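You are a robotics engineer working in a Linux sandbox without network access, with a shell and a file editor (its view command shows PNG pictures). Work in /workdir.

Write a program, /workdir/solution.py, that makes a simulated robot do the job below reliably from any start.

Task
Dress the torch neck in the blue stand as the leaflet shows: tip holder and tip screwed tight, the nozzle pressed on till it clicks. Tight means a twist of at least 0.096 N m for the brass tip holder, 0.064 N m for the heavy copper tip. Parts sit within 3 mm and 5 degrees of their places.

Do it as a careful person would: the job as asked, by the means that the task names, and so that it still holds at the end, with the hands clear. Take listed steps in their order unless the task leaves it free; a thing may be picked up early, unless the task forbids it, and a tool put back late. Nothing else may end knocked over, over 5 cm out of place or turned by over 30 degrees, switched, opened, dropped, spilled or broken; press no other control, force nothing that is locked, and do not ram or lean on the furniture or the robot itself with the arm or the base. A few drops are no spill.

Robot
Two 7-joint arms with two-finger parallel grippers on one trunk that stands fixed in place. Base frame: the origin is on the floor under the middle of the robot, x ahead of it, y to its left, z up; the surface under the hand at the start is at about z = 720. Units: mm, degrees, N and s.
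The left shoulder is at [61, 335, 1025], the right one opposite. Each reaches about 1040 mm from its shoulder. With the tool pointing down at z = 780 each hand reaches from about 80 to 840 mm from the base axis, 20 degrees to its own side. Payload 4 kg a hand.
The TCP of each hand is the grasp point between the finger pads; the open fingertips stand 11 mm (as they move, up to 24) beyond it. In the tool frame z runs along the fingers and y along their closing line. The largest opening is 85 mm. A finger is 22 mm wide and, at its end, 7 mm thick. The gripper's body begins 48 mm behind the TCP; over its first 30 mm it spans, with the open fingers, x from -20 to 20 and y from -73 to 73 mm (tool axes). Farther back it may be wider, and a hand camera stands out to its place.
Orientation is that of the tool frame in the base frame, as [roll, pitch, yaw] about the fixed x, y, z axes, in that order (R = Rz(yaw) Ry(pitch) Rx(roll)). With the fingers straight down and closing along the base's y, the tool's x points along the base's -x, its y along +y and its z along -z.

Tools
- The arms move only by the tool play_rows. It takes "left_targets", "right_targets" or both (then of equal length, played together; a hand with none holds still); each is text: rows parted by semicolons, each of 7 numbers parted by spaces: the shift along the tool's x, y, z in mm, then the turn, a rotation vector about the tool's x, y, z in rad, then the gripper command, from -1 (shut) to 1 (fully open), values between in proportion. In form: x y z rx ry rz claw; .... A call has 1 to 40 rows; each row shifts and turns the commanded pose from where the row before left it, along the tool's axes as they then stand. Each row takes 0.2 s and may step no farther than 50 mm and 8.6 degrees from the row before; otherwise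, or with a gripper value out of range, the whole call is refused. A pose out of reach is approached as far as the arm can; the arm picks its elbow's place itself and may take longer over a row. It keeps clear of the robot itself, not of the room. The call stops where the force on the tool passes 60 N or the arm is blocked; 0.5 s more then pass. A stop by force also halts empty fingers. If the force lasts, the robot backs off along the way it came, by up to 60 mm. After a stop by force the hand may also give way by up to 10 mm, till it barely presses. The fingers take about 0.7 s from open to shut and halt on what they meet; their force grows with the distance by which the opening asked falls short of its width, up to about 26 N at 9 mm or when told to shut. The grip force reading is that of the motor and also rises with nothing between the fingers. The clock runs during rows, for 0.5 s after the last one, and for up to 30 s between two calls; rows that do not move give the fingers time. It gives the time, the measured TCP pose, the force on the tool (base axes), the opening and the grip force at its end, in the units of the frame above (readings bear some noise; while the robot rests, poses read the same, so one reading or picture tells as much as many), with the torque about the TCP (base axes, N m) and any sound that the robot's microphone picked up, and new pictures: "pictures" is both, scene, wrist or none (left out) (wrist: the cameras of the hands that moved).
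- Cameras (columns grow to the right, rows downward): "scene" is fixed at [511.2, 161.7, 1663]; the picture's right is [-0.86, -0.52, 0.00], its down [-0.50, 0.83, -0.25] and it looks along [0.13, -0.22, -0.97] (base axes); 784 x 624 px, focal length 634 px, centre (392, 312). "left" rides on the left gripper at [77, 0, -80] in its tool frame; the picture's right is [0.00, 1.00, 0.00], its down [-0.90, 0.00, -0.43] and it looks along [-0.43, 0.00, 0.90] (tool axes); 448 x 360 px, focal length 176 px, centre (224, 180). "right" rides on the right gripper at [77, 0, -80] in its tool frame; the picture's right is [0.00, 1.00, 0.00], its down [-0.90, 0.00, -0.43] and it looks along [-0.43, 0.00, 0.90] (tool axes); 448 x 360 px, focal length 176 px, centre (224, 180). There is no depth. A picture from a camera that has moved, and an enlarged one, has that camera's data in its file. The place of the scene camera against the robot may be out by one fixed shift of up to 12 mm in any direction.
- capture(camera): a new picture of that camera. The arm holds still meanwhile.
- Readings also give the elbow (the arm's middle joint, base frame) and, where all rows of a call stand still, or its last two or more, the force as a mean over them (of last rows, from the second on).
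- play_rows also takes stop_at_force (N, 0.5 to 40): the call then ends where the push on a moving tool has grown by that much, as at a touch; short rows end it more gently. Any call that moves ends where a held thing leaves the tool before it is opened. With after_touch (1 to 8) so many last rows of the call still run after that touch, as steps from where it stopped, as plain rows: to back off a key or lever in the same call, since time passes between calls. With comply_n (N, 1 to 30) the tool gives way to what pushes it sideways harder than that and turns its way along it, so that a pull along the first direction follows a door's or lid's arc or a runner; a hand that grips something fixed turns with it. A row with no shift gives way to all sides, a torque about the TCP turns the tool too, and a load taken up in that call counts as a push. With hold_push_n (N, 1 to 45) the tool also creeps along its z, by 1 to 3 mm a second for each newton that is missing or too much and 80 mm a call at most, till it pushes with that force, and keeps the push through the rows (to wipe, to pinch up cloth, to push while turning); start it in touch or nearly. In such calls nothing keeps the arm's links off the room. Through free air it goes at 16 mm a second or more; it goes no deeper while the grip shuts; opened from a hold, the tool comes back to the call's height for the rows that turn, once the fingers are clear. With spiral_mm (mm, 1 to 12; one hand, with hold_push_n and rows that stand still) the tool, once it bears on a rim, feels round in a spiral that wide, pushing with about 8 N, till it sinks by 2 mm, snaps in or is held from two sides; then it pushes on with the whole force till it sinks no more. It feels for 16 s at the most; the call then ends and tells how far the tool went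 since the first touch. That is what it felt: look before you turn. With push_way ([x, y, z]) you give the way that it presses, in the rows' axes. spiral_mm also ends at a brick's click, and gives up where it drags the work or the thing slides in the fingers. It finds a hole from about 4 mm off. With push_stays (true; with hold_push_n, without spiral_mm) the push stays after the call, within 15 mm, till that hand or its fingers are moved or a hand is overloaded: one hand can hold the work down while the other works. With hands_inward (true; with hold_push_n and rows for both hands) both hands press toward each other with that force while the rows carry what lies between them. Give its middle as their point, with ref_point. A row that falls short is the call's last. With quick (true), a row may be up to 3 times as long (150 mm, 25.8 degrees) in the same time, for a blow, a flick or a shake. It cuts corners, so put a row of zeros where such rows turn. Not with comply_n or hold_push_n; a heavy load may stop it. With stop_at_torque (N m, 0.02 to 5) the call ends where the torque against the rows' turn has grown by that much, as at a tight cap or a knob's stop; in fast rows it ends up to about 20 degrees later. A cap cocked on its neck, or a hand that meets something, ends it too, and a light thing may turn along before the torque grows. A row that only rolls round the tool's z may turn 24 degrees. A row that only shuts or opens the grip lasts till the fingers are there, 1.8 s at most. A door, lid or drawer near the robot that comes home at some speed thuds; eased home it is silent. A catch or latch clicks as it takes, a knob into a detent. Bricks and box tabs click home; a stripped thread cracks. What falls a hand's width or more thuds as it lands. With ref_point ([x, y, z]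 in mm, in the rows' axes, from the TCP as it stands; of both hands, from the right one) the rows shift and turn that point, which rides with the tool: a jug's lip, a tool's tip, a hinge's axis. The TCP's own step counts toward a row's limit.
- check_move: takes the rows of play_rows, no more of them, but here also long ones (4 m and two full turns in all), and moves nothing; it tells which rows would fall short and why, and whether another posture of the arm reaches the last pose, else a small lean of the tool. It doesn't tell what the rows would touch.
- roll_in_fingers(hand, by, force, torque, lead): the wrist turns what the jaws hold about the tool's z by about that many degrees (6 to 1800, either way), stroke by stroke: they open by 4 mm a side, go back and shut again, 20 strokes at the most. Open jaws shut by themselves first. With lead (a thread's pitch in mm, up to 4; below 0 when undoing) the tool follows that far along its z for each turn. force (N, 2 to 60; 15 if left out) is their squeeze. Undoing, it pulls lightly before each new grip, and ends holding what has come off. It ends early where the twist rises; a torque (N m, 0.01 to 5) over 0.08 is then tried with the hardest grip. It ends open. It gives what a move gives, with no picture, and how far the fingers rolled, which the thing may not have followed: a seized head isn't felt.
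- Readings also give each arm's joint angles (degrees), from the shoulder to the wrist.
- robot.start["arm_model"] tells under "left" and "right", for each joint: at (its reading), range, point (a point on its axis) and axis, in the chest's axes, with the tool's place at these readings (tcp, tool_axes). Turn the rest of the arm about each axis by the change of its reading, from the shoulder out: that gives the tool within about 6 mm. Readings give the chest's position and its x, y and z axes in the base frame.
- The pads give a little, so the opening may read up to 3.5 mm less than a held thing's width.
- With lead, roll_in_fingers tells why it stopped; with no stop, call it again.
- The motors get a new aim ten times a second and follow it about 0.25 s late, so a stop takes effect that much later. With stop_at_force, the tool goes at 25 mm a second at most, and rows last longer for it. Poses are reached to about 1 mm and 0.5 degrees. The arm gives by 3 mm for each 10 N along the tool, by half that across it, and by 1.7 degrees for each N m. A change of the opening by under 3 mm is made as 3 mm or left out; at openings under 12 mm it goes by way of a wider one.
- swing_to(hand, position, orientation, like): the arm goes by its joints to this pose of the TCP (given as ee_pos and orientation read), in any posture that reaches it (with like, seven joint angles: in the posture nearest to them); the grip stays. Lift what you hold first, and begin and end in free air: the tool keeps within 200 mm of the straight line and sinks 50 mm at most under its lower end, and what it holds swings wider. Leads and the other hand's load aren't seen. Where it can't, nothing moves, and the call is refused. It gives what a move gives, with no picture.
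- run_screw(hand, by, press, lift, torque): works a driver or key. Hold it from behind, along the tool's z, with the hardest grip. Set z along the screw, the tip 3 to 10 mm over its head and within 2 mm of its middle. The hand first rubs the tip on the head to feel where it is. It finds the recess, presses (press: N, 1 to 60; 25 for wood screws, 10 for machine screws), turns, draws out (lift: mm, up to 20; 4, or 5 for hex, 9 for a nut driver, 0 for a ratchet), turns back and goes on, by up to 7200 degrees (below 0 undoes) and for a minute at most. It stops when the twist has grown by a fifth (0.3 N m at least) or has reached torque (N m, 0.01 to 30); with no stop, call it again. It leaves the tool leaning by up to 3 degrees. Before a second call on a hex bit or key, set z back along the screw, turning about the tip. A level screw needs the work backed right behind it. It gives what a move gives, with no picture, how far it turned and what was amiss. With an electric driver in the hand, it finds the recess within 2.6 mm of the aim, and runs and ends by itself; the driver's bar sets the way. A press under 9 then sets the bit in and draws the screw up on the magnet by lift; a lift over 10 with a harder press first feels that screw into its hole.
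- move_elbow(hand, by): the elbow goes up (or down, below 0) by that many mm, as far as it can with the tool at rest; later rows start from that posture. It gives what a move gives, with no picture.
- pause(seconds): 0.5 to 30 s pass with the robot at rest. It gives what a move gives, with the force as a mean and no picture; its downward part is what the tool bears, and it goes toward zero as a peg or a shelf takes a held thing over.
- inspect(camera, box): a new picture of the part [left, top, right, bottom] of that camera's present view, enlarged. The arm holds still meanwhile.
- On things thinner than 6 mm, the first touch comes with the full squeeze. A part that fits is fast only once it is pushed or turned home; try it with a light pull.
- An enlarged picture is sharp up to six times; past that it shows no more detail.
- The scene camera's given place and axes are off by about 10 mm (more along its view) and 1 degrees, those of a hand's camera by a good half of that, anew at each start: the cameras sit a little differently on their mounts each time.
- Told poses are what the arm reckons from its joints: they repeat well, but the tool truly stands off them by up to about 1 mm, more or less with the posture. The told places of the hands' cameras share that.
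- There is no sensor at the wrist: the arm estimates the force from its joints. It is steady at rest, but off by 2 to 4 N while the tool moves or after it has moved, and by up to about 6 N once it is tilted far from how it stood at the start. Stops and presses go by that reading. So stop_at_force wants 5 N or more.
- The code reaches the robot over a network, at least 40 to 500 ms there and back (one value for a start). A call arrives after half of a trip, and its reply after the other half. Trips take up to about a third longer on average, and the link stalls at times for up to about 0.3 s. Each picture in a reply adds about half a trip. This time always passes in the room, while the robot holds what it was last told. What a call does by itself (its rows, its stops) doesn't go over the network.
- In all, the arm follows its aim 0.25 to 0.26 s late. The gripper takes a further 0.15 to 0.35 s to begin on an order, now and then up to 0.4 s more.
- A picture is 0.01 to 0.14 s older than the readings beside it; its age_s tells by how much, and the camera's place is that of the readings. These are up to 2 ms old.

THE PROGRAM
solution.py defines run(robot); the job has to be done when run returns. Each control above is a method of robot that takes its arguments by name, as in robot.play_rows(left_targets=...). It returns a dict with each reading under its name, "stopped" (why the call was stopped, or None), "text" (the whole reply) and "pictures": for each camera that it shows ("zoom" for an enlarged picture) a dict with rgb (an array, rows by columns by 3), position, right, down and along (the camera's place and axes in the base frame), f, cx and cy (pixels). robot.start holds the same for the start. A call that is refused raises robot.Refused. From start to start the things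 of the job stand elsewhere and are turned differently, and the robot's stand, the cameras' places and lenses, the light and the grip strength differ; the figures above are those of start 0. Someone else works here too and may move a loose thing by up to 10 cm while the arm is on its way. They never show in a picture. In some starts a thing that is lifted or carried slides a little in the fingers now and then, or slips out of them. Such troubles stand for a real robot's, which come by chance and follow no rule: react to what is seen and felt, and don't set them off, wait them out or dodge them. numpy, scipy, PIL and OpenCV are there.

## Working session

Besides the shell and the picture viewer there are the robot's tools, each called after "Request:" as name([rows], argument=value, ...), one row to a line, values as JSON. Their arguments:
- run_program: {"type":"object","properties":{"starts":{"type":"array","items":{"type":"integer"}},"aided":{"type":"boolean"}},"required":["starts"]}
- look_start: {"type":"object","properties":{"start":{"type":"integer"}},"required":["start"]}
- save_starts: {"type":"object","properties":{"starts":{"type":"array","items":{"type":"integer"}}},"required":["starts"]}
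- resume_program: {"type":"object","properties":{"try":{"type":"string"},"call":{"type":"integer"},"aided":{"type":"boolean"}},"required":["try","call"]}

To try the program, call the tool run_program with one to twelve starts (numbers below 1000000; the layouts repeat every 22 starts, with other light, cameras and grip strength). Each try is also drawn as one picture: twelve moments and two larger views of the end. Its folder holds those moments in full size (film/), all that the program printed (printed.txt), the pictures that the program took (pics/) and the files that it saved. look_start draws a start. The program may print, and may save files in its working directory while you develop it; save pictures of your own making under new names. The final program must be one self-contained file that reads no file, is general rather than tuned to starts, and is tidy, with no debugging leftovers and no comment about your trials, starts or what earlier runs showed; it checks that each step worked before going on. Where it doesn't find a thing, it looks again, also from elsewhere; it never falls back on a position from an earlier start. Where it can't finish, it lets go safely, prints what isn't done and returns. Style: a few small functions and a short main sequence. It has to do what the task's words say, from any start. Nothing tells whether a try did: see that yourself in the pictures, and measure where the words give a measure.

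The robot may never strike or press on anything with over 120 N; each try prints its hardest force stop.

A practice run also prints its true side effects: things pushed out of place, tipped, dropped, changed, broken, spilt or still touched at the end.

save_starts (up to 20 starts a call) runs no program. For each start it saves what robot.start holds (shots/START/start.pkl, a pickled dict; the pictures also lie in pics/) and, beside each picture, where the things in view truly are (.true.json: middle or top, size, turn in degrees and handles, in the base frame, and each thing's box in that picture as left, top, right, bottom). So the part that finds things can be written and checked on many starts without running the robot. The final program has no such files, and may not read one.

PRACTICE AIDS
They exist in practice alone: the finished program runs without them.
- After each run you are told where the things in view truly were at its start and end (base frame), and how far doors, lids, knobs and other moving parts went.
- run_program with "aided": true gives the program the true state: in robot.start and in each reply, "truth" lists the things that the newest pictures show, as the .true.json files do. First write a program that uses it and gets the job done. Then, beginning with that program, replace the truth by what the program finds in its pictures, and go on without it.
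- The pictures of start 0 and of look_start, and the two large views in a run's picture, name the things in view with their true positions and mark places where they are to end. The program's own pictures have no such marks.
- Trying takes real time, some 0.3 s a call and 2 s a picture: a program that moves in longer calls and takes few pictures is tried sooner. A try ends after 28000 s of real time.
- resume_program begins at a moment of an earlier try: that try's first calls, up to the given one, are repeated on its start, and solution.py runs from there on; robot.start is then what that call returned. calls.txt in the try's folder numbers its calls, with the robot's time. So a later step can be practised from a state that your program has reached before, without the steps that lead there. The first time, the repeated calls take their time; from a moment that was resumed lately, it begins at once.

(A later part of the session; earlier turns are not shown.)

View /tmp/m0.png

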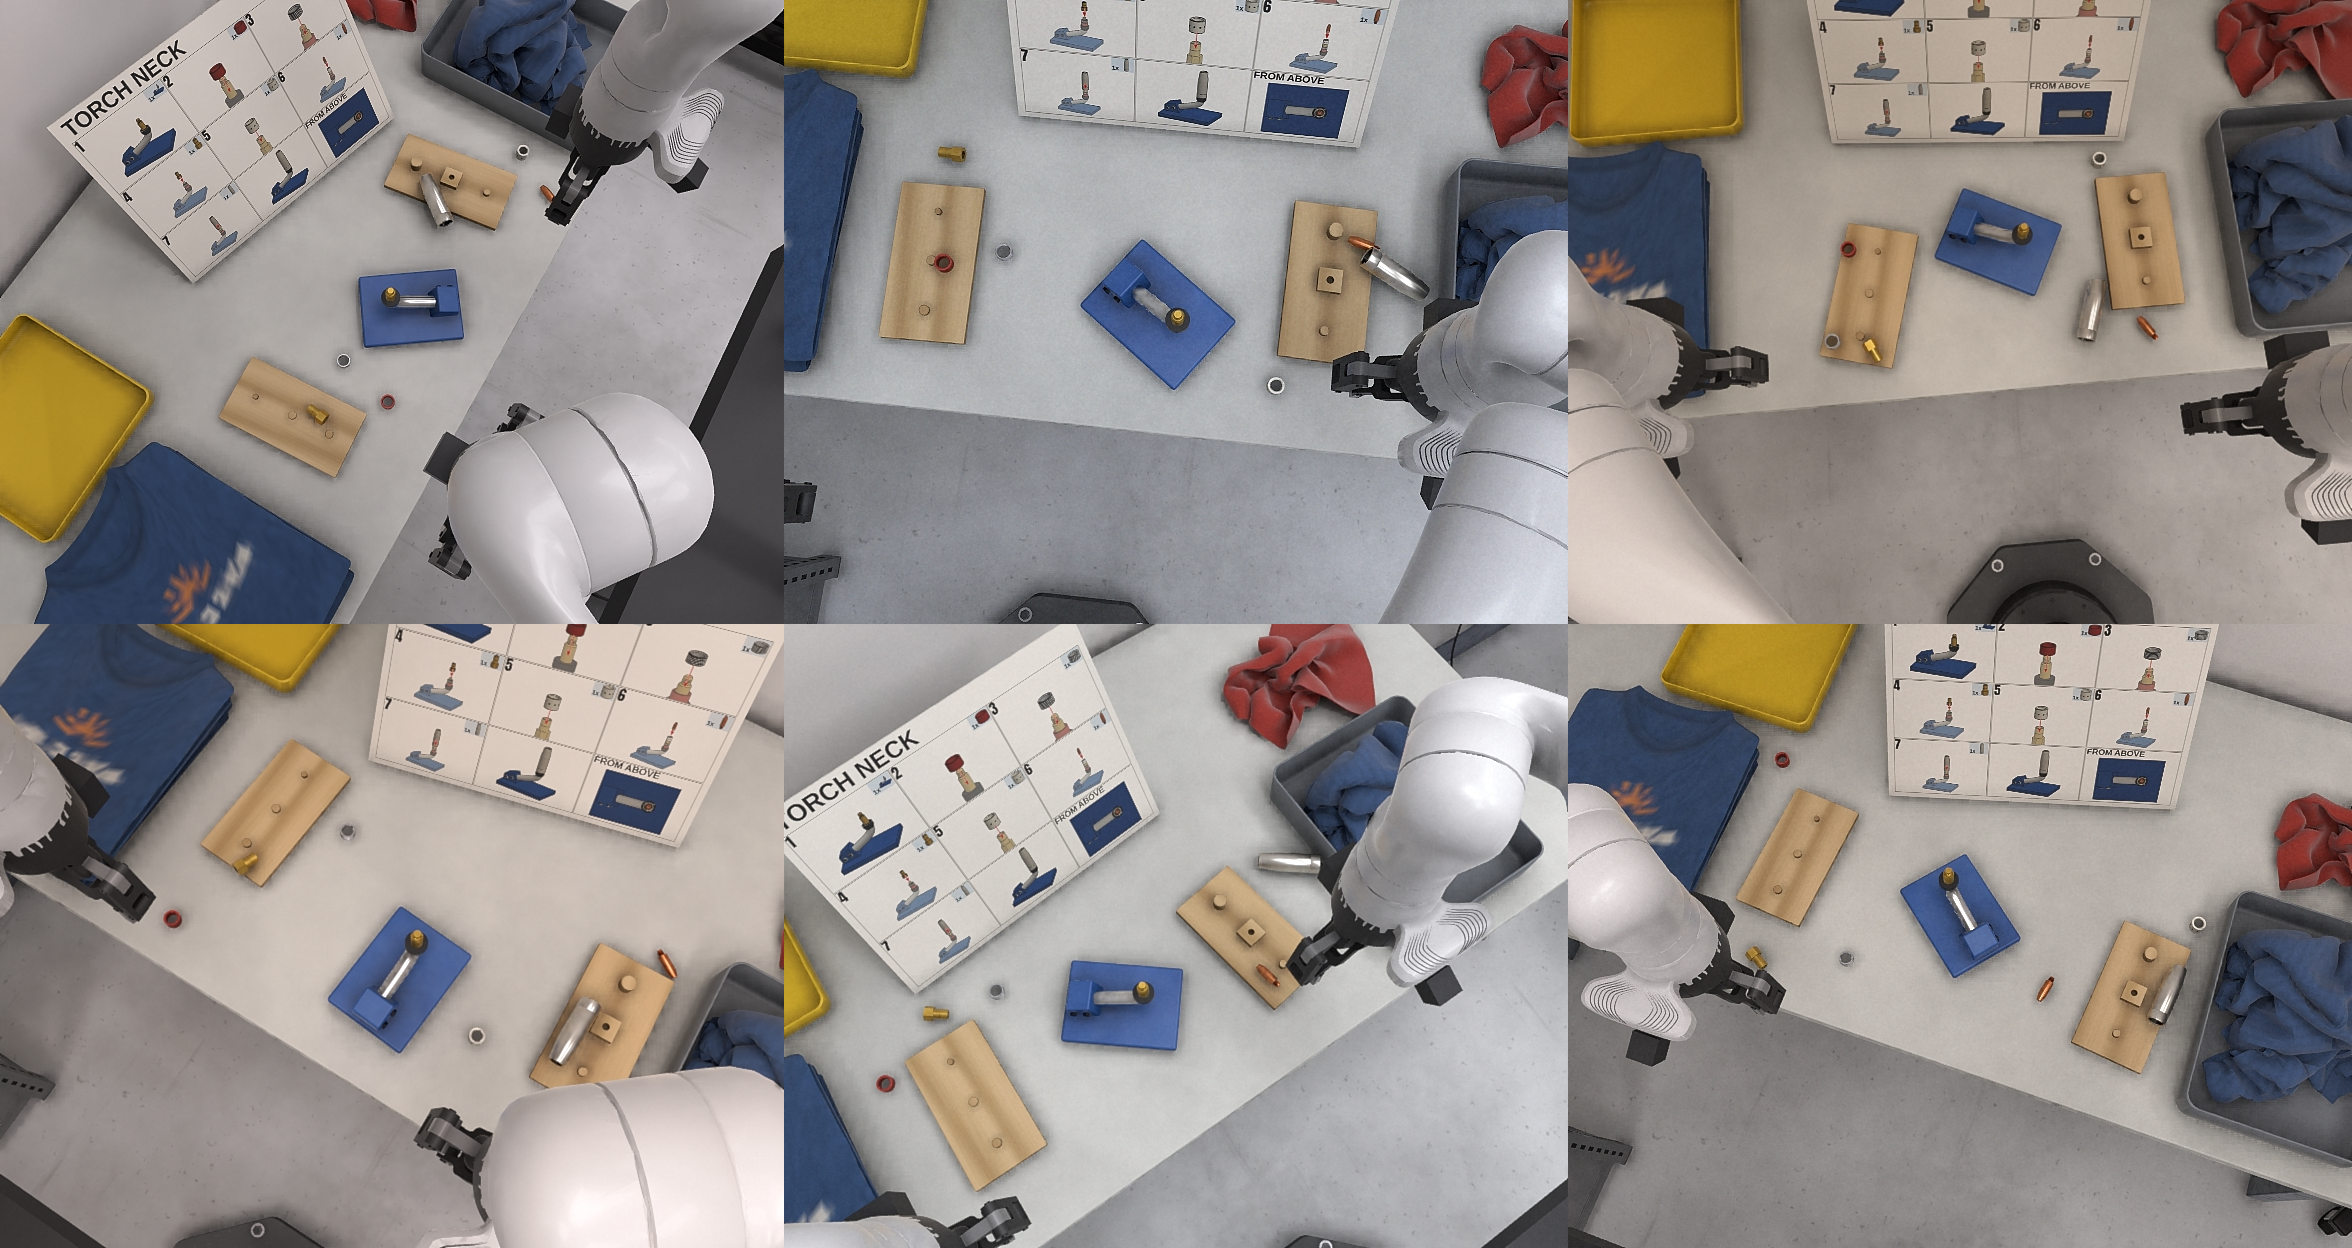

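View /tmp/m1.png

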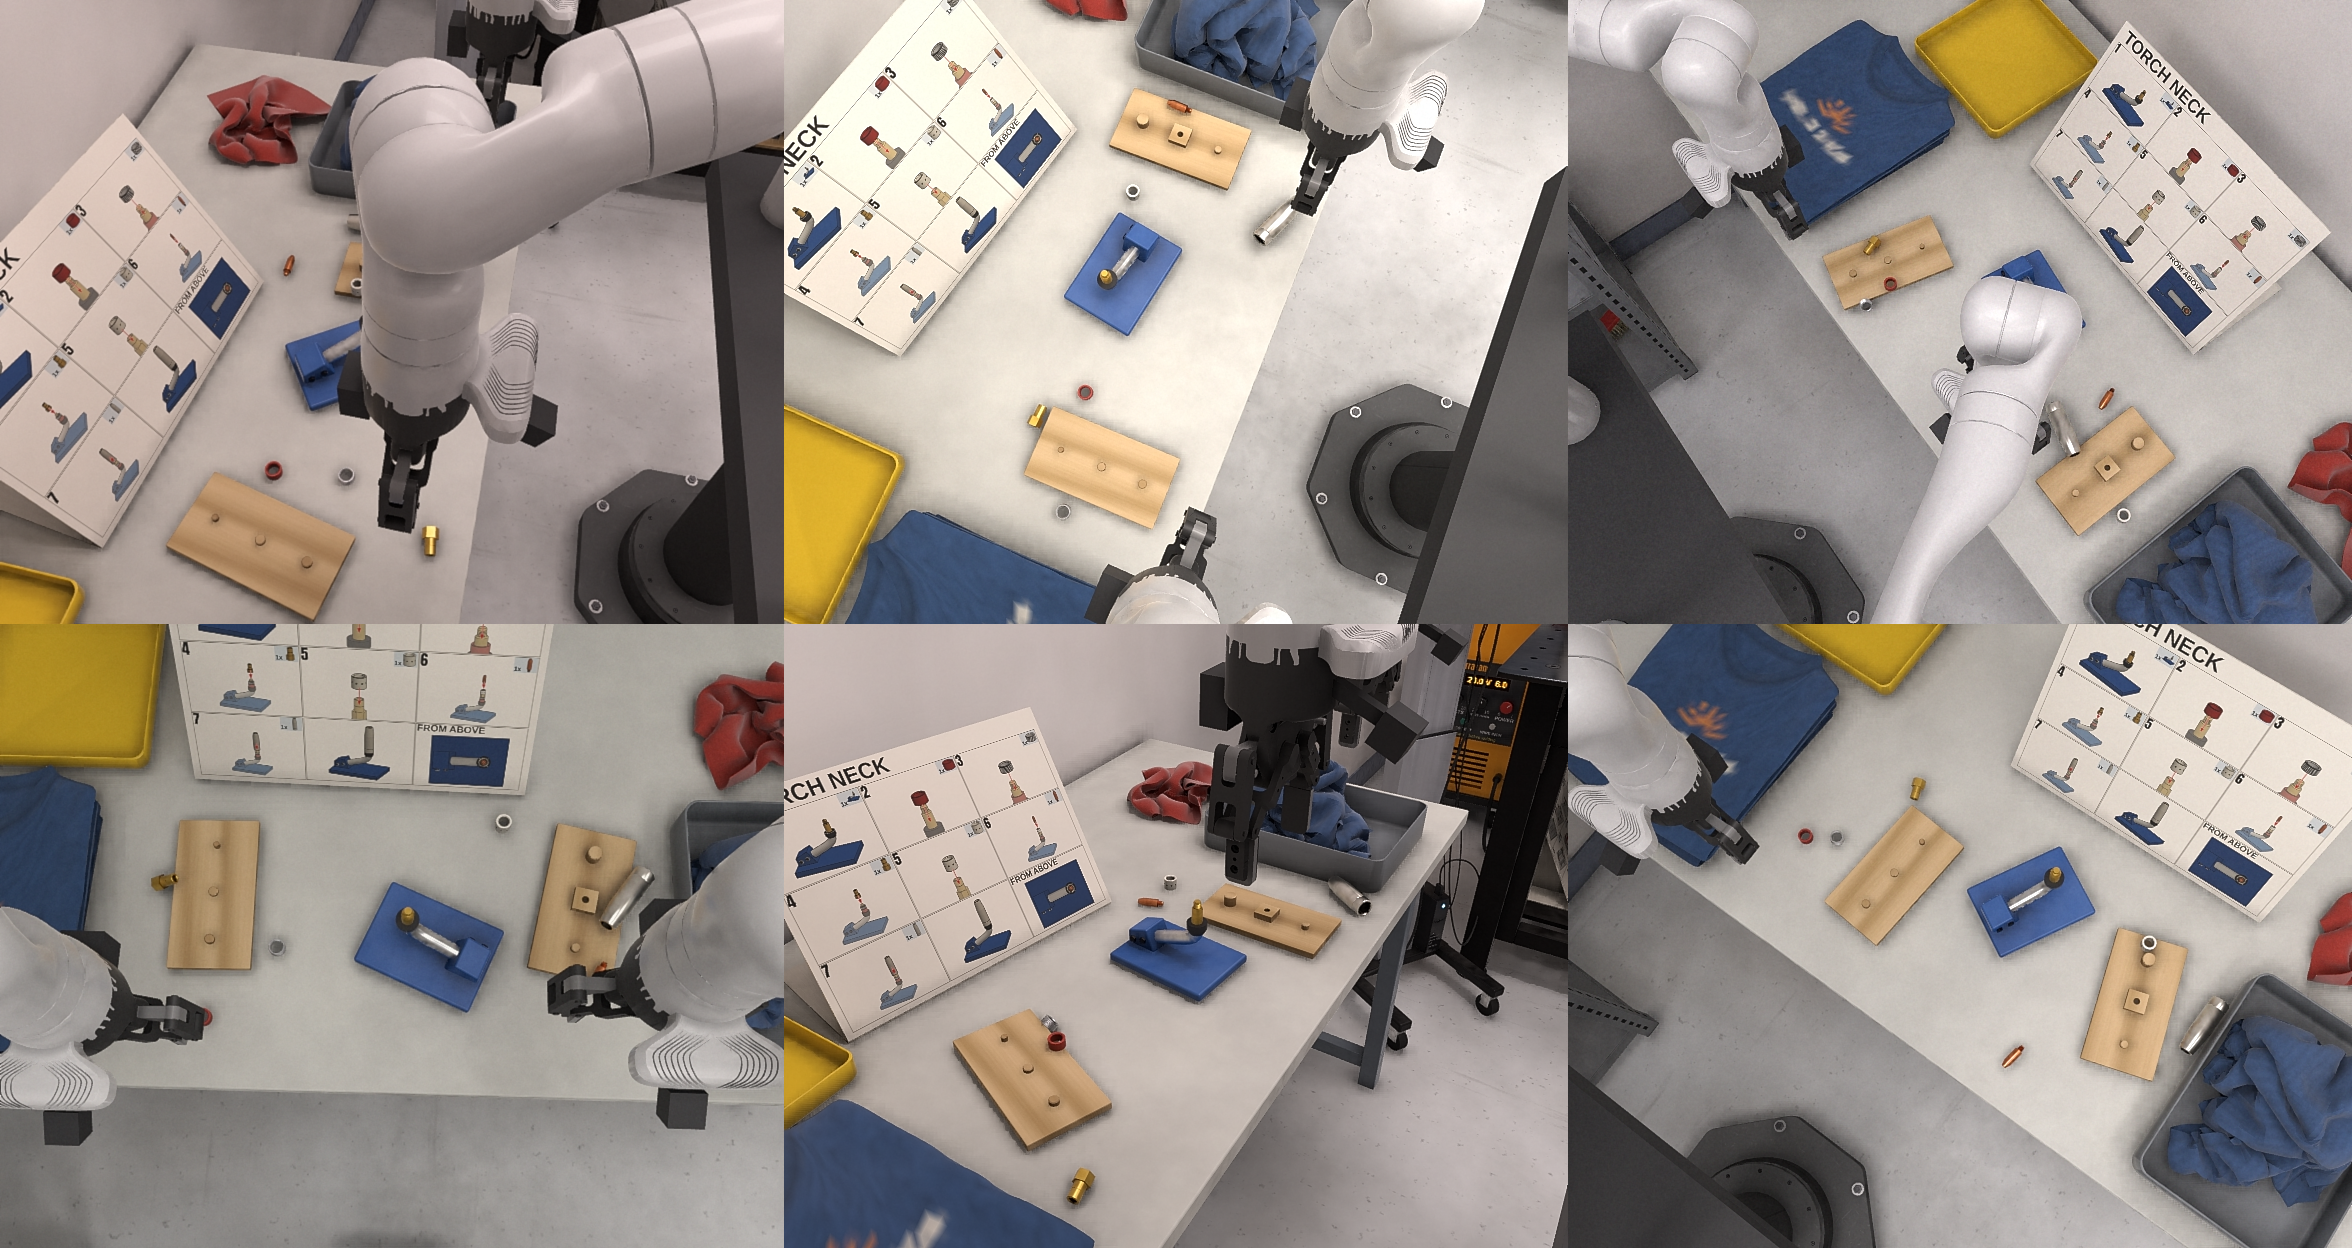

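```bash
cd /workdir; cat > /tmp/tr.py <<'E'
import json,sys,glob,pickle
for s in sys.argv[1:]:
    th={}
    for c in ['scene','left','right']:
        for t in json.load(open(f'shots/{s}/pics/000_{c}.true.json'))['things']:
            if 'size' in t: th.setdefault(t['name'],t)
            else: print('   ?',t) if s=='1' else 0
    st=pickle.load(open(f'shots/{s}/start.pkl','rb'))
    print('==',s, st['left_ee_pos'],st['right_ee_pos'],st['chest position'],st['pictures']['scene']['position'],st['pictures']['scene']['f'],st['pictures']['left']['f'])
    print('  '+' | '.join(f"{t['name'].split()[-1][:4]} {[int(v) for v in t['centre']]} y{int(t['yaw'])} t{t['tilt']}" for t in th.values()))
E
python3 /tmp/tr.py 1 2 3 4 5 6 7 8 9 10 11; pip list 2>/dev/null; free -g
```

```text
   ? {'name': 'blue work t-shirt', 'centre': [732.0, -542.0, 768.0], 'corners': [[631.0, -627.0, 726.0], [808.0, -606.0, 785.0], [803.0, -452.0, 727.0], [585.0, -478.0, 731.0]], 'top_z': 868.0, 'own_corners': [[724.0, -448.0, 728.0], [751.0, -553.0, 726.0], [603.0, -462.0, 736.0], [792.0, -473.0, 725.0]], 'lies_open': 0.12, 'neck': [700.0, -653.0, 729.0], 'box': [671, 195, 784, 302]}
   ? {'name': 'blue work t-shirt', 'centre': [732.0, -542.0, 768.0], 'corners': [[631.0, -627.0, 726.0], [808.0, -606.0, 785.0], [803.0, -452.0, 727.0], [585.0, -478.0, 731.0]], 'top_z': 868.0, 'own_corners': [[724.0, -448.0, 728.0], [751.0, -553.0, 726.0], [603.0, -462.0, 736.0], [792.0, -473.0, 725.0]], 'lies_open': 0.12, 'neck': [700.0, -653.0, 729.0], 'box': [0, 218, 28, 272]}
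   ? {'name': 'blue work t-shirt', 'centre': [732.0, -542.0, 768.0], 'corners': [[631.0, -627.0, 726.0], [808.0, -606.0, 785.0], [803.0, -452.0, 727.0], [585.0, -478.0, 731.0]], 'top_z': 868.0, 'own_corners': [[724.0, -448.0, 728.0], [751.0, -553.0, 726.0], [603.0, -462.0, 736.0], [792.0, -473.0, 725.0]], 'lies_open': 0.12, 'neck': [700.0, -653.0, 729.0], 'box': [49, 153, 173, 280]}
== 1 [424.9, 174.9, 1071.0] [561.0, -330.7, 987.7] [0.1, 0.0, 1024.7] [ 474.9 -124.8 1712.8] 839.3 175.6
  stan [653, -103, 774] y-126 t0 | insu [684, 152, 738] y-39 t0 | spri [708, 87, 725] y-33 t0 | diff [583, -247, 728] y70 t0 | hold [824, 168, 728] y86 t96 | tip [760, -337, 738] y165 t90 | nozz [726, -375, 739] y-35 t103 | boar [712, -299, 734] y-92 t0 | tray [710, -550, 750] y180 t0 | boar [687, 168, 729] y-89 t0
== 2 [527.2, 393.4, 1001.1] [447.9, -103.9, 1041.1] [-0.1, 0.0, 1024.7] [ 430.3  145.8 1657.8] 699.3 175.6
  stan [720, 80, 774] y-117 t0 | insu [724, 287, 738] y58 t0 | spri [599, 316, 737] y-28 t0 | diff [827, -74, 728] y-9 t0 | hold [580, 261, 740] y-154 t96 | tip [581, -110, 726] y32 t90 | nozz [611, -37, 733] y71 t90 | boar [661, 263, 729] y-105 t0 | t-sh [727, 617, 749] y-89 t0 | boar [705, -115, 734] y-90 t0
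== 3 [470.2, 273.5, 1025.4] [436.6, -144.3, 1067.9] [0.0, 0.1, 1024.9] [ 389.1  -71.  1644.6] 777.4 175.6
  stan [603, 42, 774] y-5 t0 | insu [521, 324, 726] y-92 t0 | spri [736, 202, 725] y92 t0 | diff [588, -72, 728] y38 t0 | hold [627, 283, 740] y-19 t96 | tip [788, -227, 726] y-34 t90 | nozz [648, -167, 745] y-104 t90 | boar [712, 295, 729] y-94 t0 | boar [675, -196, 734] y-89 t0
== 4 [474.4, 265.5, 1028.1] [514.3, -177.1, 996.0] [0.1, 0.2, 1024.7] [ 410.3   98.8 1688.5] 748.2 175.6
  stan [657, 13, 774] y-129 t0 | insu [739, 318, 726] y-58 t0 | spri [767, 142, 725] y60 t0 | diff [585, -264, 729] y7 t90 | hold [783, 222, 728] y-125 t96 | tip [581, -166, 738] y-80 t90 | nozz [700, -289, 733] y142 t90 | boar [643, -182, 734] y-81 t0 | boar [655, 235, 729] y-90 t0 | tray [660, -450, 750] y180 t0 | t-sh [677, 517, 749] y-89 t0
== 5 [463.2, 283.8, 1044.0] [461.8, -582.2, 1045.7] [0.1, 0.0, 1024.7] [ 327.3   -7.2 1878. ] 857.2 175.6
  stan [719, 120, 774] y50 t0 | insu [864, 449, 726] y35 t180 | spri [608, 247, 725] y-86 t0 | diff [814, -198, 728] y102 t0 | hold [567, 362, 728] y-121 t96 | tip [657, -25, 726] y167 t90 | nozz [698, -182, 745] y76 t90 | boar [728, 367, 729] y-95 t0
== 6 [528.7, 337.2, 995.4] [530.9, -116.7, 1000.7] [-0.2, -0.0, 1024.7] [ 485.5  608.3 1548.7] 719.2 175.6
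  stan [664, 77, 774] y-145 t0 | insu [713, 254, 726] y-55 t180 | spri [626, 241, 725] y-177 t0 | diff [682, -38, 740] y15 t0 | hold [512, 299, 728] y99 t96 | tip [796, -68, 726] y-88 t90 | nozz [689, -174, 734] y-87 t90 | boar [622, -83, 734] y-89 t0 | boar [699, 341, 729] y-102 t0 | tray [660, -350, 750] y180 t0 | t-sh [677, 617, 749] y-89 t0
== 7 [487.6, 239.0, 1074.4] [501.6, -209.9, 992.9] [0.0, 0.1, 1024.8] [ 522.7  122.3 1696.2] 696.3 175.6
  stan [696, -72, 774] y81 t0 | insu [678, 104, 726] y-113 t0 | spri [640, 262, 725] y1 t180 | diff [732, -190, 728] y34 t0 | hold [725, 159, 728] y-178 t96 | tip [719, -339, 738] y88 t90 | nozz [519, -231, 733] y160 t90 | boar [701, -296, 734] y-89 t0 | boar [615, 188, 729] y-90 t0 | tray [660, -500, 750] y180 t0 | t-sh [677, 467, 749] y-89 t0
== 8 [459.5, 289.6, 1021.9] [536.3, -87.4, 987.8] [0.2, 0.1, 1024.8] [ 335.9 -251.5 2015.4] 857.2 175.6
  stan [734, 58, 774] y-98 t0 | insu [568, 216, 738] y-65 t0 | spri [517, 212, 731] y49 t53 | diff [631, -282, 728] y-180 t0 | hold [582, 288, 740] y-161 t96 | tip [727, -133, 726] y-162 t90 | nozz [640, -132, 739] y140 t82 | boar [655, -215, 734] y-90 t0 | boar [590, 254, 729] y-103 t0 | t-sh [677, 517, 749] y-89 t0
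== 9 [491.5, 232.3, 984.1] [512.2, -182.0, 1027.9] [0.1, -0.0, 1024.7] [ 3.8980e+02 -5.0000e-01  1.6569e+03] 803.5 175.6
  stan [639, -32, 774] y66 t0 | insu [547, 232, 726] y-72 t0 | spri [634, 150, 725] y18 t0 | diff [800, -122, 728] y-103 t0 | hold [711, 290, 734] y97 t63 | tip [606, -230, 738] y60 t90 | nozz [699, -266, 745] y48 t89 | boar [699, 231, 729] y-89 t0 | boar [699, -218, 734] y-102 t0 | t-sh [677, 517, 749] y-89 t0 | tray [660, -450, 750] y180 t0
== 10 [448.3, 104.8, 1073.4] [517.4, -293.5, 1028.2] [0.0, -0.1, 1024.7] [ 224.9  587.9 1346. ] 777.4 175.6
  stan [675, -134, 774] y174 t0 | insu [702, 88, 738] y161 t0 | spri [735, 61, 731] y-140 t53 | diff [787, -293, 728] y177 t0 | hold [563, 227, 728] y102 t96 | tip [784, -233, 726] y20 t90 | nozz [538, -397, 733] y55 t90 | boar [617, -282, 734] y-90 t0 | tray [660, -550, 750] y-180 t0 | boar [704, 136, 729] y-112 t0
== 11 [516.1, 171.1, 1011.1] [366.2, -689.8, 985.0] [0.1, 0.0, 1024.8] [ 424.5 -240.3 1831.7] 812.3 175.6
  stan [727, -126, 774] y-29 t0 | insu [620, 195, 726] y-102 t0 | spri [645, 157, 725] y-6 t0 | diff [767, -293, 740] y10 t0 | hold [771, 106, 728] y-161 t96 | tip [535, -230, 726] y170 t90 | nozz [716, -415, 733] y-93 t90 | boar [649, 55, 729] y-95 t0 | t-sh [676, 418, 749] y-89 t0 | tray [660, -550, 750] y180 t0
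               total        used        free      shared  buff/cache   available
Mem:               3           0           3           0           0           3
Swap:              0           0           0
```

```bash
cd /workdir; mkdir -p dev; python3 -c "
import cv2,scipy,numpy;print(cv2.__version__,scipy.__version__,numpy.__version__, hasattr(cv2,'SIFT_create'))
import importlib
for m in ['matplotlib','torch','sklearn','mujoco','numba']:
    print(m, importlib.util.find_spec(m) is not None)"
cat > solution.py <<'E'
import numpy as np, pickle, time
from scipy.spatial.transform import Rotation as Rot
def T_of(r,h):
    T=np.eye(4);T[:3,:3]=Rot.from_euler('xyz',r[h+'_orientation'],degrees=True).as_matrix();T[:3,3]=r[h+'_ee_pos'];return T
def run(robot):
    t0=time.time()
    def show(tag,r,h='left'):
        print(tag,r['time'],r[h+'_ee_pos'],r[h+'_orientation'],r[h+'_force'],r[h+'_width'],r[h+'_joint angles'],r['stopped'],round(time.time()-t0,1))
    show('s',robot.start)
    r=robot.play_rows(left_targets='0 0 0 0 0 0 1',pictures='none');show('0',r);print(r['text']);print(r.keys())
    for i in range(3):
        r=robot.play_rows(left_targets='-40 0 20 0 0 0 1',pictures='none');show('x',r)
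    r=robot.pause(seconds=1);show('p',r)
    for i in range(3):
        r=robot.play_rows(left_targets='0 0 0 0 0 0 1',pictures='none');show('0',r)
    for i in range(4):
        r=robot.play_rows(left_targets='0.3 0 0 0 0 0 1',pictures='none');show('.3',r)
    r=robot.check_move(left_targets='-400 0 200 0 0 0 1');print(r)
    r=robot.swing_to(hand='left',position=[620,100,900],orientation=[180,0,180]);show('sw',r);print(r['text'])
    r=robot.pause(seconds=1);show('p',r)
    r=robot.capture(camera='left');print(r.keys(),r['text'])
    r=robot.inspect(camera='left',box=[150,60,300,180]);print(r.keys(),r['text'],r['pictures']['zoom']['rgb'].shape)
    r=robot.swing_to(hand='right',position=[620,-80,950],orientation=[-90,0,0]);show('sw',r,'right');print(r['text'])
    r=robot.swing_to(hand='left',position=[620,150,930],orientation=[180,0,180]);show('sw',r)
    r=robot.capture(camera='right')
    r=robot.capture(camera='scene')
    print(time.time()-t0)
E
```

```text
4.12.0 1.16.1 2.3.5 True
matplotlib False
torch False
sklearn False
mujoco True
numba False
```

Request:
run_program(starts=[0], aided=true)

```text
start 0: the program ran to its end; ended at 23 s after 21 calls; force stops 0; side effects: none; picture: runs/003_start0/film.png
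truly, at the start (base frame, mm): blue torch neck stand middle [615.0, -71.0, 774.0], turned 36.0 degrees; red neck insulator middle [572.0, 68.0, 726.0], turned -129.0 degrees; steel nozzle spring middle [660.0, 49.0, 725.0], turned -152.0 degrees; white gas diffuser middle [590.0, -386.0, 728.0], turned 157.0 degrees; brass tip holder middle [650.0, 135.0, 740.0], turned -5.0 degrees; heavy copper tip middle [519.0, -343.0, 726.0], turned -24.0 degrees; conical nozzle middle [667.0, -236.0, 745.0], turned -145.0 degrees; small spares board middle [665.0, -284.0, 734.0], turned -83.0 degrees; small parts board middle [680.0, 155.0, 729.0], turned -86.0 degrees
truly, at the end (base frame, mm): blue torch neck stand middle [615.0, -71.0, 774.0], turned 36.0 degrees; red neck insulator middle [572.0, 68.0, 726.0], turned -129.0 degrees; steel nozzle spring middle [660.0, 49.0, 725.0], turned -152.0 degrees; white gas diffuser middle [590.0, -386.0, 728.0], turned 157.0 degrees; brass tip holder middle [650.0, 135.0, 740.0], turned -5.0 degrees; heavy copper tip middle [519.0, -343.0, 726.0], turned -24.0 degrees; conical nozzle middle [667.0, -236.0, 745.0], turned -145.0 degrees; small parts board middle [680.0, 155.0, 729.0], turned -86.0 degrees; small spares board middle [665.0, -284.0, 734.0], turned -83.0 degrees; folded blue t-shirt middle [677.0, 417.0, 749.0], turned -89.0 degrees; folded blue t-shirt middle [682.0, 422.0, 729.0], turned -91.0 degrees; torch neck leaflet middle [953.0, -165.0, 853.0], turned -107.0 degrees
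190.0, 28.0], 'yaw': -83.0, 'tilt': 0, 'foot_top_z': [720.0, 748.0]}, {'name': 'folded blue t-shirt', 'centre': [677.0, 417.0, 749.0], 'size': [286.0, 372.0, 20.0], 'yaw': -89.0, 'tilt': 0, 'foot_top_z': [740.0, 759.0]}, {'name': 'folded blue t-shirt', 'centre': [682.0, 422.0, 729.0], 'size': [286.0, 372.0, 20.0], 'yaw': -91.0, 'tilt': 0, 'foot_top_z': [716.0, 742.0]}], 'pictures': {}}
sw 13.1 [620.0, 100.0, 900.0] [179.9, -0.2, 180.0] [-0.7, -1.7, 0.1] 85.1 [5.8, 53.1, -39.8, 60.4, 31.7, 76.5, 139.3] None 16.0
time: 13.1
left_ee_pos: [620.0, 100.0, 900.0]
left_orientation: [179.9, -0.2, 180.0]
left_force: [-0.7, -1.7, 0.1]
left_ft_torque: [0.21, -0.12, 0.07]
left_width: 85.1
left_finger_force: 0.1
left_joint angles: [5.8, 53.1, -39.8, 60.4, 31.7, 76.5, 139.3]
left_elbow: [393.0, 303.0, 1281.0]
right_ee_pos: [499.3, -216.3, 1018.3]
right_orientation: [-180.0, 0.1, 179.8]
right_force: [2.4, -0.8, 0.0]
right_ft_torque: [0.12, 0.37, -0.02]
right_width: 85.1
right_finger_force: 0.0
right_joint angles: [-21.9, 33.3, -61.4, 84.0, 29.4, 79.9, 139.2]
right_elbow: [267.0, -422.9, 1379.2]
chest position: [-0.1, -0.1, 1024.8]
chest axes: [[1.0, 0.0, 0.0], [0.0, 1.0, 0.0], [0.0, 0.0, 1.0]]
p 14.8 [619.9, 100.0, 900.5] [179.9, -0.2, 180.0] [-0.7, -1.6, 0.2] 85.1 [5.7, 53.0, -39.8, 60.5, 31.7, 76.4, 139.3] None 17.5
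dict_keys(['stopped', 'text', 'taken', 'truth', 'pictures']) taken
dict_keys(['stopped', 'text', '2.99 times; it has an f, cx and cy of its own', 'truth', 'pictures']) 2.99 times; it has an f, cx and cy of its own (360, 448, 3)
sw 20.9 [619.6, -80.0, 950.2] [-90.1, 0.0, -0.1] [0.4, 0.8, -1.7] 85.1 [-26.7, 72.8, -40.4, 79.0, -56.3, 67.1, 45.5] None 25.6
time: 20.9
left_ee_pos: [620.0, 100.0, 900.4]
left_orientation: [179.8, -0.2, 180.0]
left_force: [0.0, -1.6, 0.1]
left_ft_torque: [0.23, -0.01, 0.02]
left_width: 85.1
left_finger_force: 0.0
left_joint angles: [5.8, 53.0, -39.7, 60.4, 31.7, 76.6, 139.4]
left_elbow: [393.0, 303.0, 1281.0]
right_ee_pos: [619.6, -80.0, 950.2]
right_orientation: [-90.1, 0.0, -0.1]
right_force: [0.4, 0.8, -1.7]
right_ft_torque: [0.21, 0.02, 0.12]
right_width: 85.1
right_finger_force: 0.1
right_joint angles: [-26.7, 72.8, -40.4, 79.0, -56.3, 67.1, 45.5]
right_elbow: [415.0, -516.0, 1152.9]
chest position: [-0.1, -0.1, 1024.8]
chest axes: [[1.0, 0.0, 0.0], [0.0, 1.0, 0.0], [0.0, 0.0, 1.0]]
sw 22.2 [619.8, 149.9, 930.6] [-179.8, 0.1, 180.0] [-0.1, -1.4, 0.1] 85.1 [-1.7, 50.1, -44.7, 63.1, 33.3, 78.5, 141.9] None 27.4
30.09775972366333
```

```bash
cd /workdir; d=$(ls -d runs/* | tail -1); cat $d/printed.txt | cut -c1-600; ls $d/pics; cat $d/calls.txt | cut -c1-200
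```

```text
s 0.0 [442.9, 125.5, 1064.5] [179.9, 0.0, -180.0] [0.0, 0.0, 0.0] 85.1 [6.4, 20.0, -31.3, 81.7, 10.4, 81.2, 142.3] None 0.0
0 0.8 [442.8, 125.7, 1064.4] [179.9, 0.0, -180.0] [0.0, 0.0, 0.0] 85.1 [6.4, 20.0, -31.3, 81.7, 10.4, 81.2, 142.3] None 0.9
time: 0.8
left_ee_pos: [442.8, 125.7, 1064.4]
left_orientation: [179.9, 0.0, -180.0]
left_force: [0.0, 0.0, 0.0]
left_mean force: [-0.01, 0.0, 0.01]
left_ft_torque: [0.0, 0.0, -0.01]
left_width: 85.1
left_finger_force: 0.1
left_joint angles: [6.4, 20.0, -31.3, 81.7, 10.4, 81.2, 142.3]
left_elbow: [200.9, 320.8, 1421.0]
right_ee_pos: [499.3, -216.2, 1018.2]
right_orientation: [-180.0, 0.1, 179.8]
right_force: [0.0, -0.1, 0.1]
right_mean force: [0.0, 0.02, 0.01]
right_ft_torque: [0.01, -0.01, 0.0]
right_width: 85.1
right_finger_force: 0.0
right_joint angles: [-21.9, 33.3, -61.4, 84.0, 29.4, 79.9, 139.3]
right_elbow: [266.9, -423.0, 1379.0]
left joints allow a turn about the tool's z of: [80.0, -340.0]
chest position: [-0.1, -0.1, 1024.8]
chest axes: [[1.0, 0.0, 0.0], [0.0, 1.0, 0.0], [0.0, 0.0, 1.0]]
dict_keys(['stopped', 'text', 'time', 'left_ee_pos', 'left_orientation', 'left_force', 'left_mean force', 'left_ft_torque', 'left_width', 'left_finger_force', 'left_joint angles', 'left_elbow', 'right_ee_pos', 'right_orientation', 'right_force', 'right_mean force', 'right_ft_torque', 'right_width', 'right_finger_force', 'right_joint angles', 'right_elbow', "left joints allow a turn about the tool's z of", 'chest position', 'chest axes', 'truth', 'pictures'])
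x 1.7 [482.6, 125.6, 1043.7] [179.9, -0.2, 180.0] [-0.6, -0.6, 0.0] 85.1 [6.7, 25.6, -30.2, 77.5, 12.7, 80.4, 143.4] None 2.2
x 2.6 [523.1, 125.2, 1025.1] [180.0, -0.1, 180.0] [-0.8, -1.0, 0.7] 85.1 [7.2, 31.2, -29.1, 72.2, 14.8, 80.3, 144.8] None 3.1
x 3.5 [562.9, 124.3, 1004.8] [180.0, -0.1, 179.9] [0.1, -1.6, 1.6] 85.1 [7.8, 36.9, -28.1, 66.2, 16.6, 80.8, 146.4] None 4.0
p 5.2 [562.6, 125.3, 1004.6] [179.9, 0.0, 180.0] [-0.6, -1.3, 1.3] 85.1 [7.7, 36.7, -28.1, 66.5, 16.7, 80.6, 146.3] None 5.6
0 6.0 [562.6, 125.4, 1004.5] [179.9, 0.0, 180.0] [-0.6, -1.2, 1.3] 85.1 [7.7, 36.7, -28.1, 66.5, 16.7, 80.6, 146.3] None 7.1
0 6.9 [562.6, 125.4, 1004.5] [179.9, 0.0, 180.0] [-0.6, -1.2, 1.3] 85.1 [7.7, 36.7, -28.1, 66.5, 16.7, 80.6, 146.3] None 8.2
0 7.8 [562.6, 125.4, 1004.5] [179.9, 0.0, 180.0] [-0.7, -1.2, 1.4] 85.1 [7.7, 36.7, -28.1, 66.5, 16.7, 80.6, 146.3] None 9.0
.3 8.6 [562.6, 125.4, 1004.5] [179.9, 0.0, 180.0] [-0.6, -1.1, 1.3] 85.1 [7.7, 36.7, -28.1, 66.5, 16.7, 80.6, 146.3] None 10.0
.3 9.5 [562.6, 125.4, 1004.5] [179.9, 0.0, 180.0] [-0.7, -1.2, 1.4] 85.1 [7.7, 36.7, -28.1, 66.5, 16.7, 80.6, 146.3] None 10.9
.3 10.4 [562.2, 126.3, 1004.4] [179.9, 0.0, 180.0] [-1.2, -1.5, 1.2] 85.1 [7.6, 36.6, -28.1, 66.7, 16.6, 80.5, 146.4] None 11.7
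.3 11.3 [561.5, 125.7, 1004.8] [179.9, 0.0, 180.0] [-1.2, -1.7, 1.1] 85.1 [7.7, 36.5, -28.1, 66.8, 16.6, 80.4, 146.2] None 13.2
{'stopped': None, 'text': 'left hand would fall short: row 1 (row 1: joint 4 at its end (1 is at the shoulder); short by 249.0 mm and 0.0 degrees; no clear posture reaches the last pose from here)', 'left hand would fall short': 'row 1 (row 1: joint 4 at its end (1 is at the shoulder); short by 249.0 mm and 0.0 degrees; no clear posture reaches the last pose from here)', 'truth': [{'name': 'blue torch neck stand', 'centre': [615.0, -71.0, 774.0], 'size': [150.0, 110.0, 109.0], 'yaw': 36.0, 'tilt': 0, 'foot_top_z': [720.0, 829.0]}, {'name': 'red neck insulator', 'centre': [572.0, 68.0, 726.0], 
sw 13.1 [620.0, 100.0, 900.0] [179.9, -0.2, 180.0] [-0.7, -1.7, 0.1] 85.1 [5.8, 53.1, -39.8, 60.4, 31.7, 76.5, 139.3] None 16.0
time: 13.1
left_ee_pos: [620.0, 100.0, 900.0]
left_orientation: [179.9, -0.2, 180.0]
left_force: [-0.7, -1.7, 0.1]
left_ft_torque: [0.21, -0.12, 0.07]
left_width: 85.1
left_finger_force: 0.1
left_joint angles: [5.8, 53.1, -39.8, 60.4, 31.7, 76.5, 139.3]
left_elbow: [393.0, 303.0, 1281.0]
right_ee_pos: [499.3, -216.3, 1018.3]
right_orientation: [-180.0, 0.1, 179.8]
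right_force: [2.4, -0.8, 0.0]
right_ft_torque: [0.12, 0.37, -0.02]
right_width: 85.1
right_finger_force: 0.0
right_joint angles: [-21.9, 33.3, -61.4, 84.0, 29.4, 79.9, 139.2]
right_elbow: [267.0, -422.9, 1379.2]
chest position: [-0.1, -0.1, 1024.8]
chest axes: [[1.0, 0.0, 0.0], [0.0, 1.0, 0.0], [0.0, 0.0, 1.0]]
p 14.8 [619.9, 100.0, 900.5] [179.9, -0.2, 180.0] [-0.7, -1.6, 0.2] 85.1 [5.7, 53.0, -39.8, 60.5, 31.7, 76.4, 139.3] None 17.5
dict_keys(['stopped', 'text', 'taken', 'truth', 'pictures']) taken
dict_keys(['stopped', 'text', '2.99 times; it has an f, cx and cy of its own', 'truth', 'pictures']) 2.99 times; it has an f, cx and cy of its own (360, 448, 3)
sw 20.9 [619.6, -80.0, 950.2] [-90.1, 0.0, -0.1] [0.4, 0.8, -1.7] 85.1 [-26.7, 72.8, -40.4, 79.0, -56.3, 67.1, 45.5] None 25.6
time: 20.9
left_ee_pos: [620.0, 100.0, 900.4]
left_orientation: [179.8, -0.2, 180.0]
left_force: [0.0, -1.6, 0.1]
left_ft_torque: [0.23, -0.01, 0.02]
left_width: 85.1
left_finger_force: 0.0
left_joint angles: [5.8, 53.0, -39.7, 60.4, 31.7, 76.6, 139.4]
left_elbow: [393.0, 303.0, 1281.0]
right_ee_pos: [619.6, -80.0, 950.2]
right_orientation: [-90.1, 0.0, -0.1]
right_force: [0.4, 0.8, -1.7]
right_ft_torque: [0.21, 0.02, 0.12]
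right_width: 85.1
right_finger_force: 0.1
right_joint angles: [-26.7, 72.8, -40.4, 79.0, -56.3, 67.1, 45.5]
right_elbow: [415.0, -516.0, 1152.9]
chest position: [-0.1, -0.1, 1024.8]
chest axes: [[1.0, 0.0, 0.0], [0.0, 1.0, 0.0], [0.0, 0.0, 1.0]]
sw 22.2 [619.8, 149.9, 930.6] [-179.8, 0.1, 180.0] [-0.1, -1.4, 0.1] 85.1 [-1.7, 50.1, -44.7, 63.1, 33.3, 78.5, 141.9] None 27.4
30.09775972366333
000_left.json
000_left.png
000_right.json
000_right.png
000_scene.json
000_scene.png
018_left.json
018_left.png
019_zoom.json
019_zoom.png
023_right.json
023_right.png
024_scene.json
024_scene.png
1 0.8 s play_rows
2 1.7 s play_rows
3 2.6 s play_rows
4 3.5 s play_rows
5 5.2 s pause
6 6.0 s play_rows
7 6.9 s play_rows
8 7.8 s play_rows
9 8.6 s play_rows
10 9.5 s play_rows
11 10.4 s play_rows
12 11.3 s play_rows
13 11.5 s check_move
14 13.1 s swing_to
15 14.8 s pause
16 15.0 s capture
17 15.3 s inspect
18 20.9 s swing_to
19 22.2 s swing_to
20 22.4 s capture
21 22.9 s capture
```

```bash
cd /workdir; cat > dev/mont.py <<'E'
import sys
from PIL import Image
def mont(files,out='/tmp/m.png',cols=3,w=None):
    ims=[Image.open(f).convert('RGB') if isinstance(f,str) else Image.fromarray(f) for f in files]
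    if w: ims=[i.resize((w,int(i.height*w/i.width)),Image.LANCZOS) for i in ims]
    W=max(i.width for i in ims);H=max(i.height for i in ims)
    cols=min(cols,len(ims));rows=(len(ims)+cols-1)//cols
    M=Image.new('RGB',(W*cols,H*rows))
    for k,i in enumerate(ims): M.paste(i,(W*(k%cols),H*(k//cols)))
    M.save(out)
if __name__=='__main__':
    mont(sys.argv[3:],cols=int(sys.argv[1]),w=int(sys.argv[2]) or None)
E
d=runs/003_start0/pics; python3 dev/mont.py 2 672 $d/018_left.png $d/019_zoom.png $d/023_right.png $d/024_scene.png; cat $d/018_left.json $d/019_zoom.json
```

```text
{"position": [542.8, 99.4, 980.3], "right": [0.0013, 1.0, 0.0003], "down": [0.9034, -0.0013, 0.4288], "along": [0.4288, -0.0002, -0.9034], "f": 175.6, "cx": 224.0, "cy": 180.0, "age_s": 0.04}{"position": [542.8, 99.4, 980.3], "right": [0.0013, 1.0, 0.0003], "down": [0.9034, -0.0013, 0.4288], "along": [0.4288, -0.0003, -0.9034], "f": 524.3, "cx": 221.0, "cy": 359.2, "age_s": 0.044}
```

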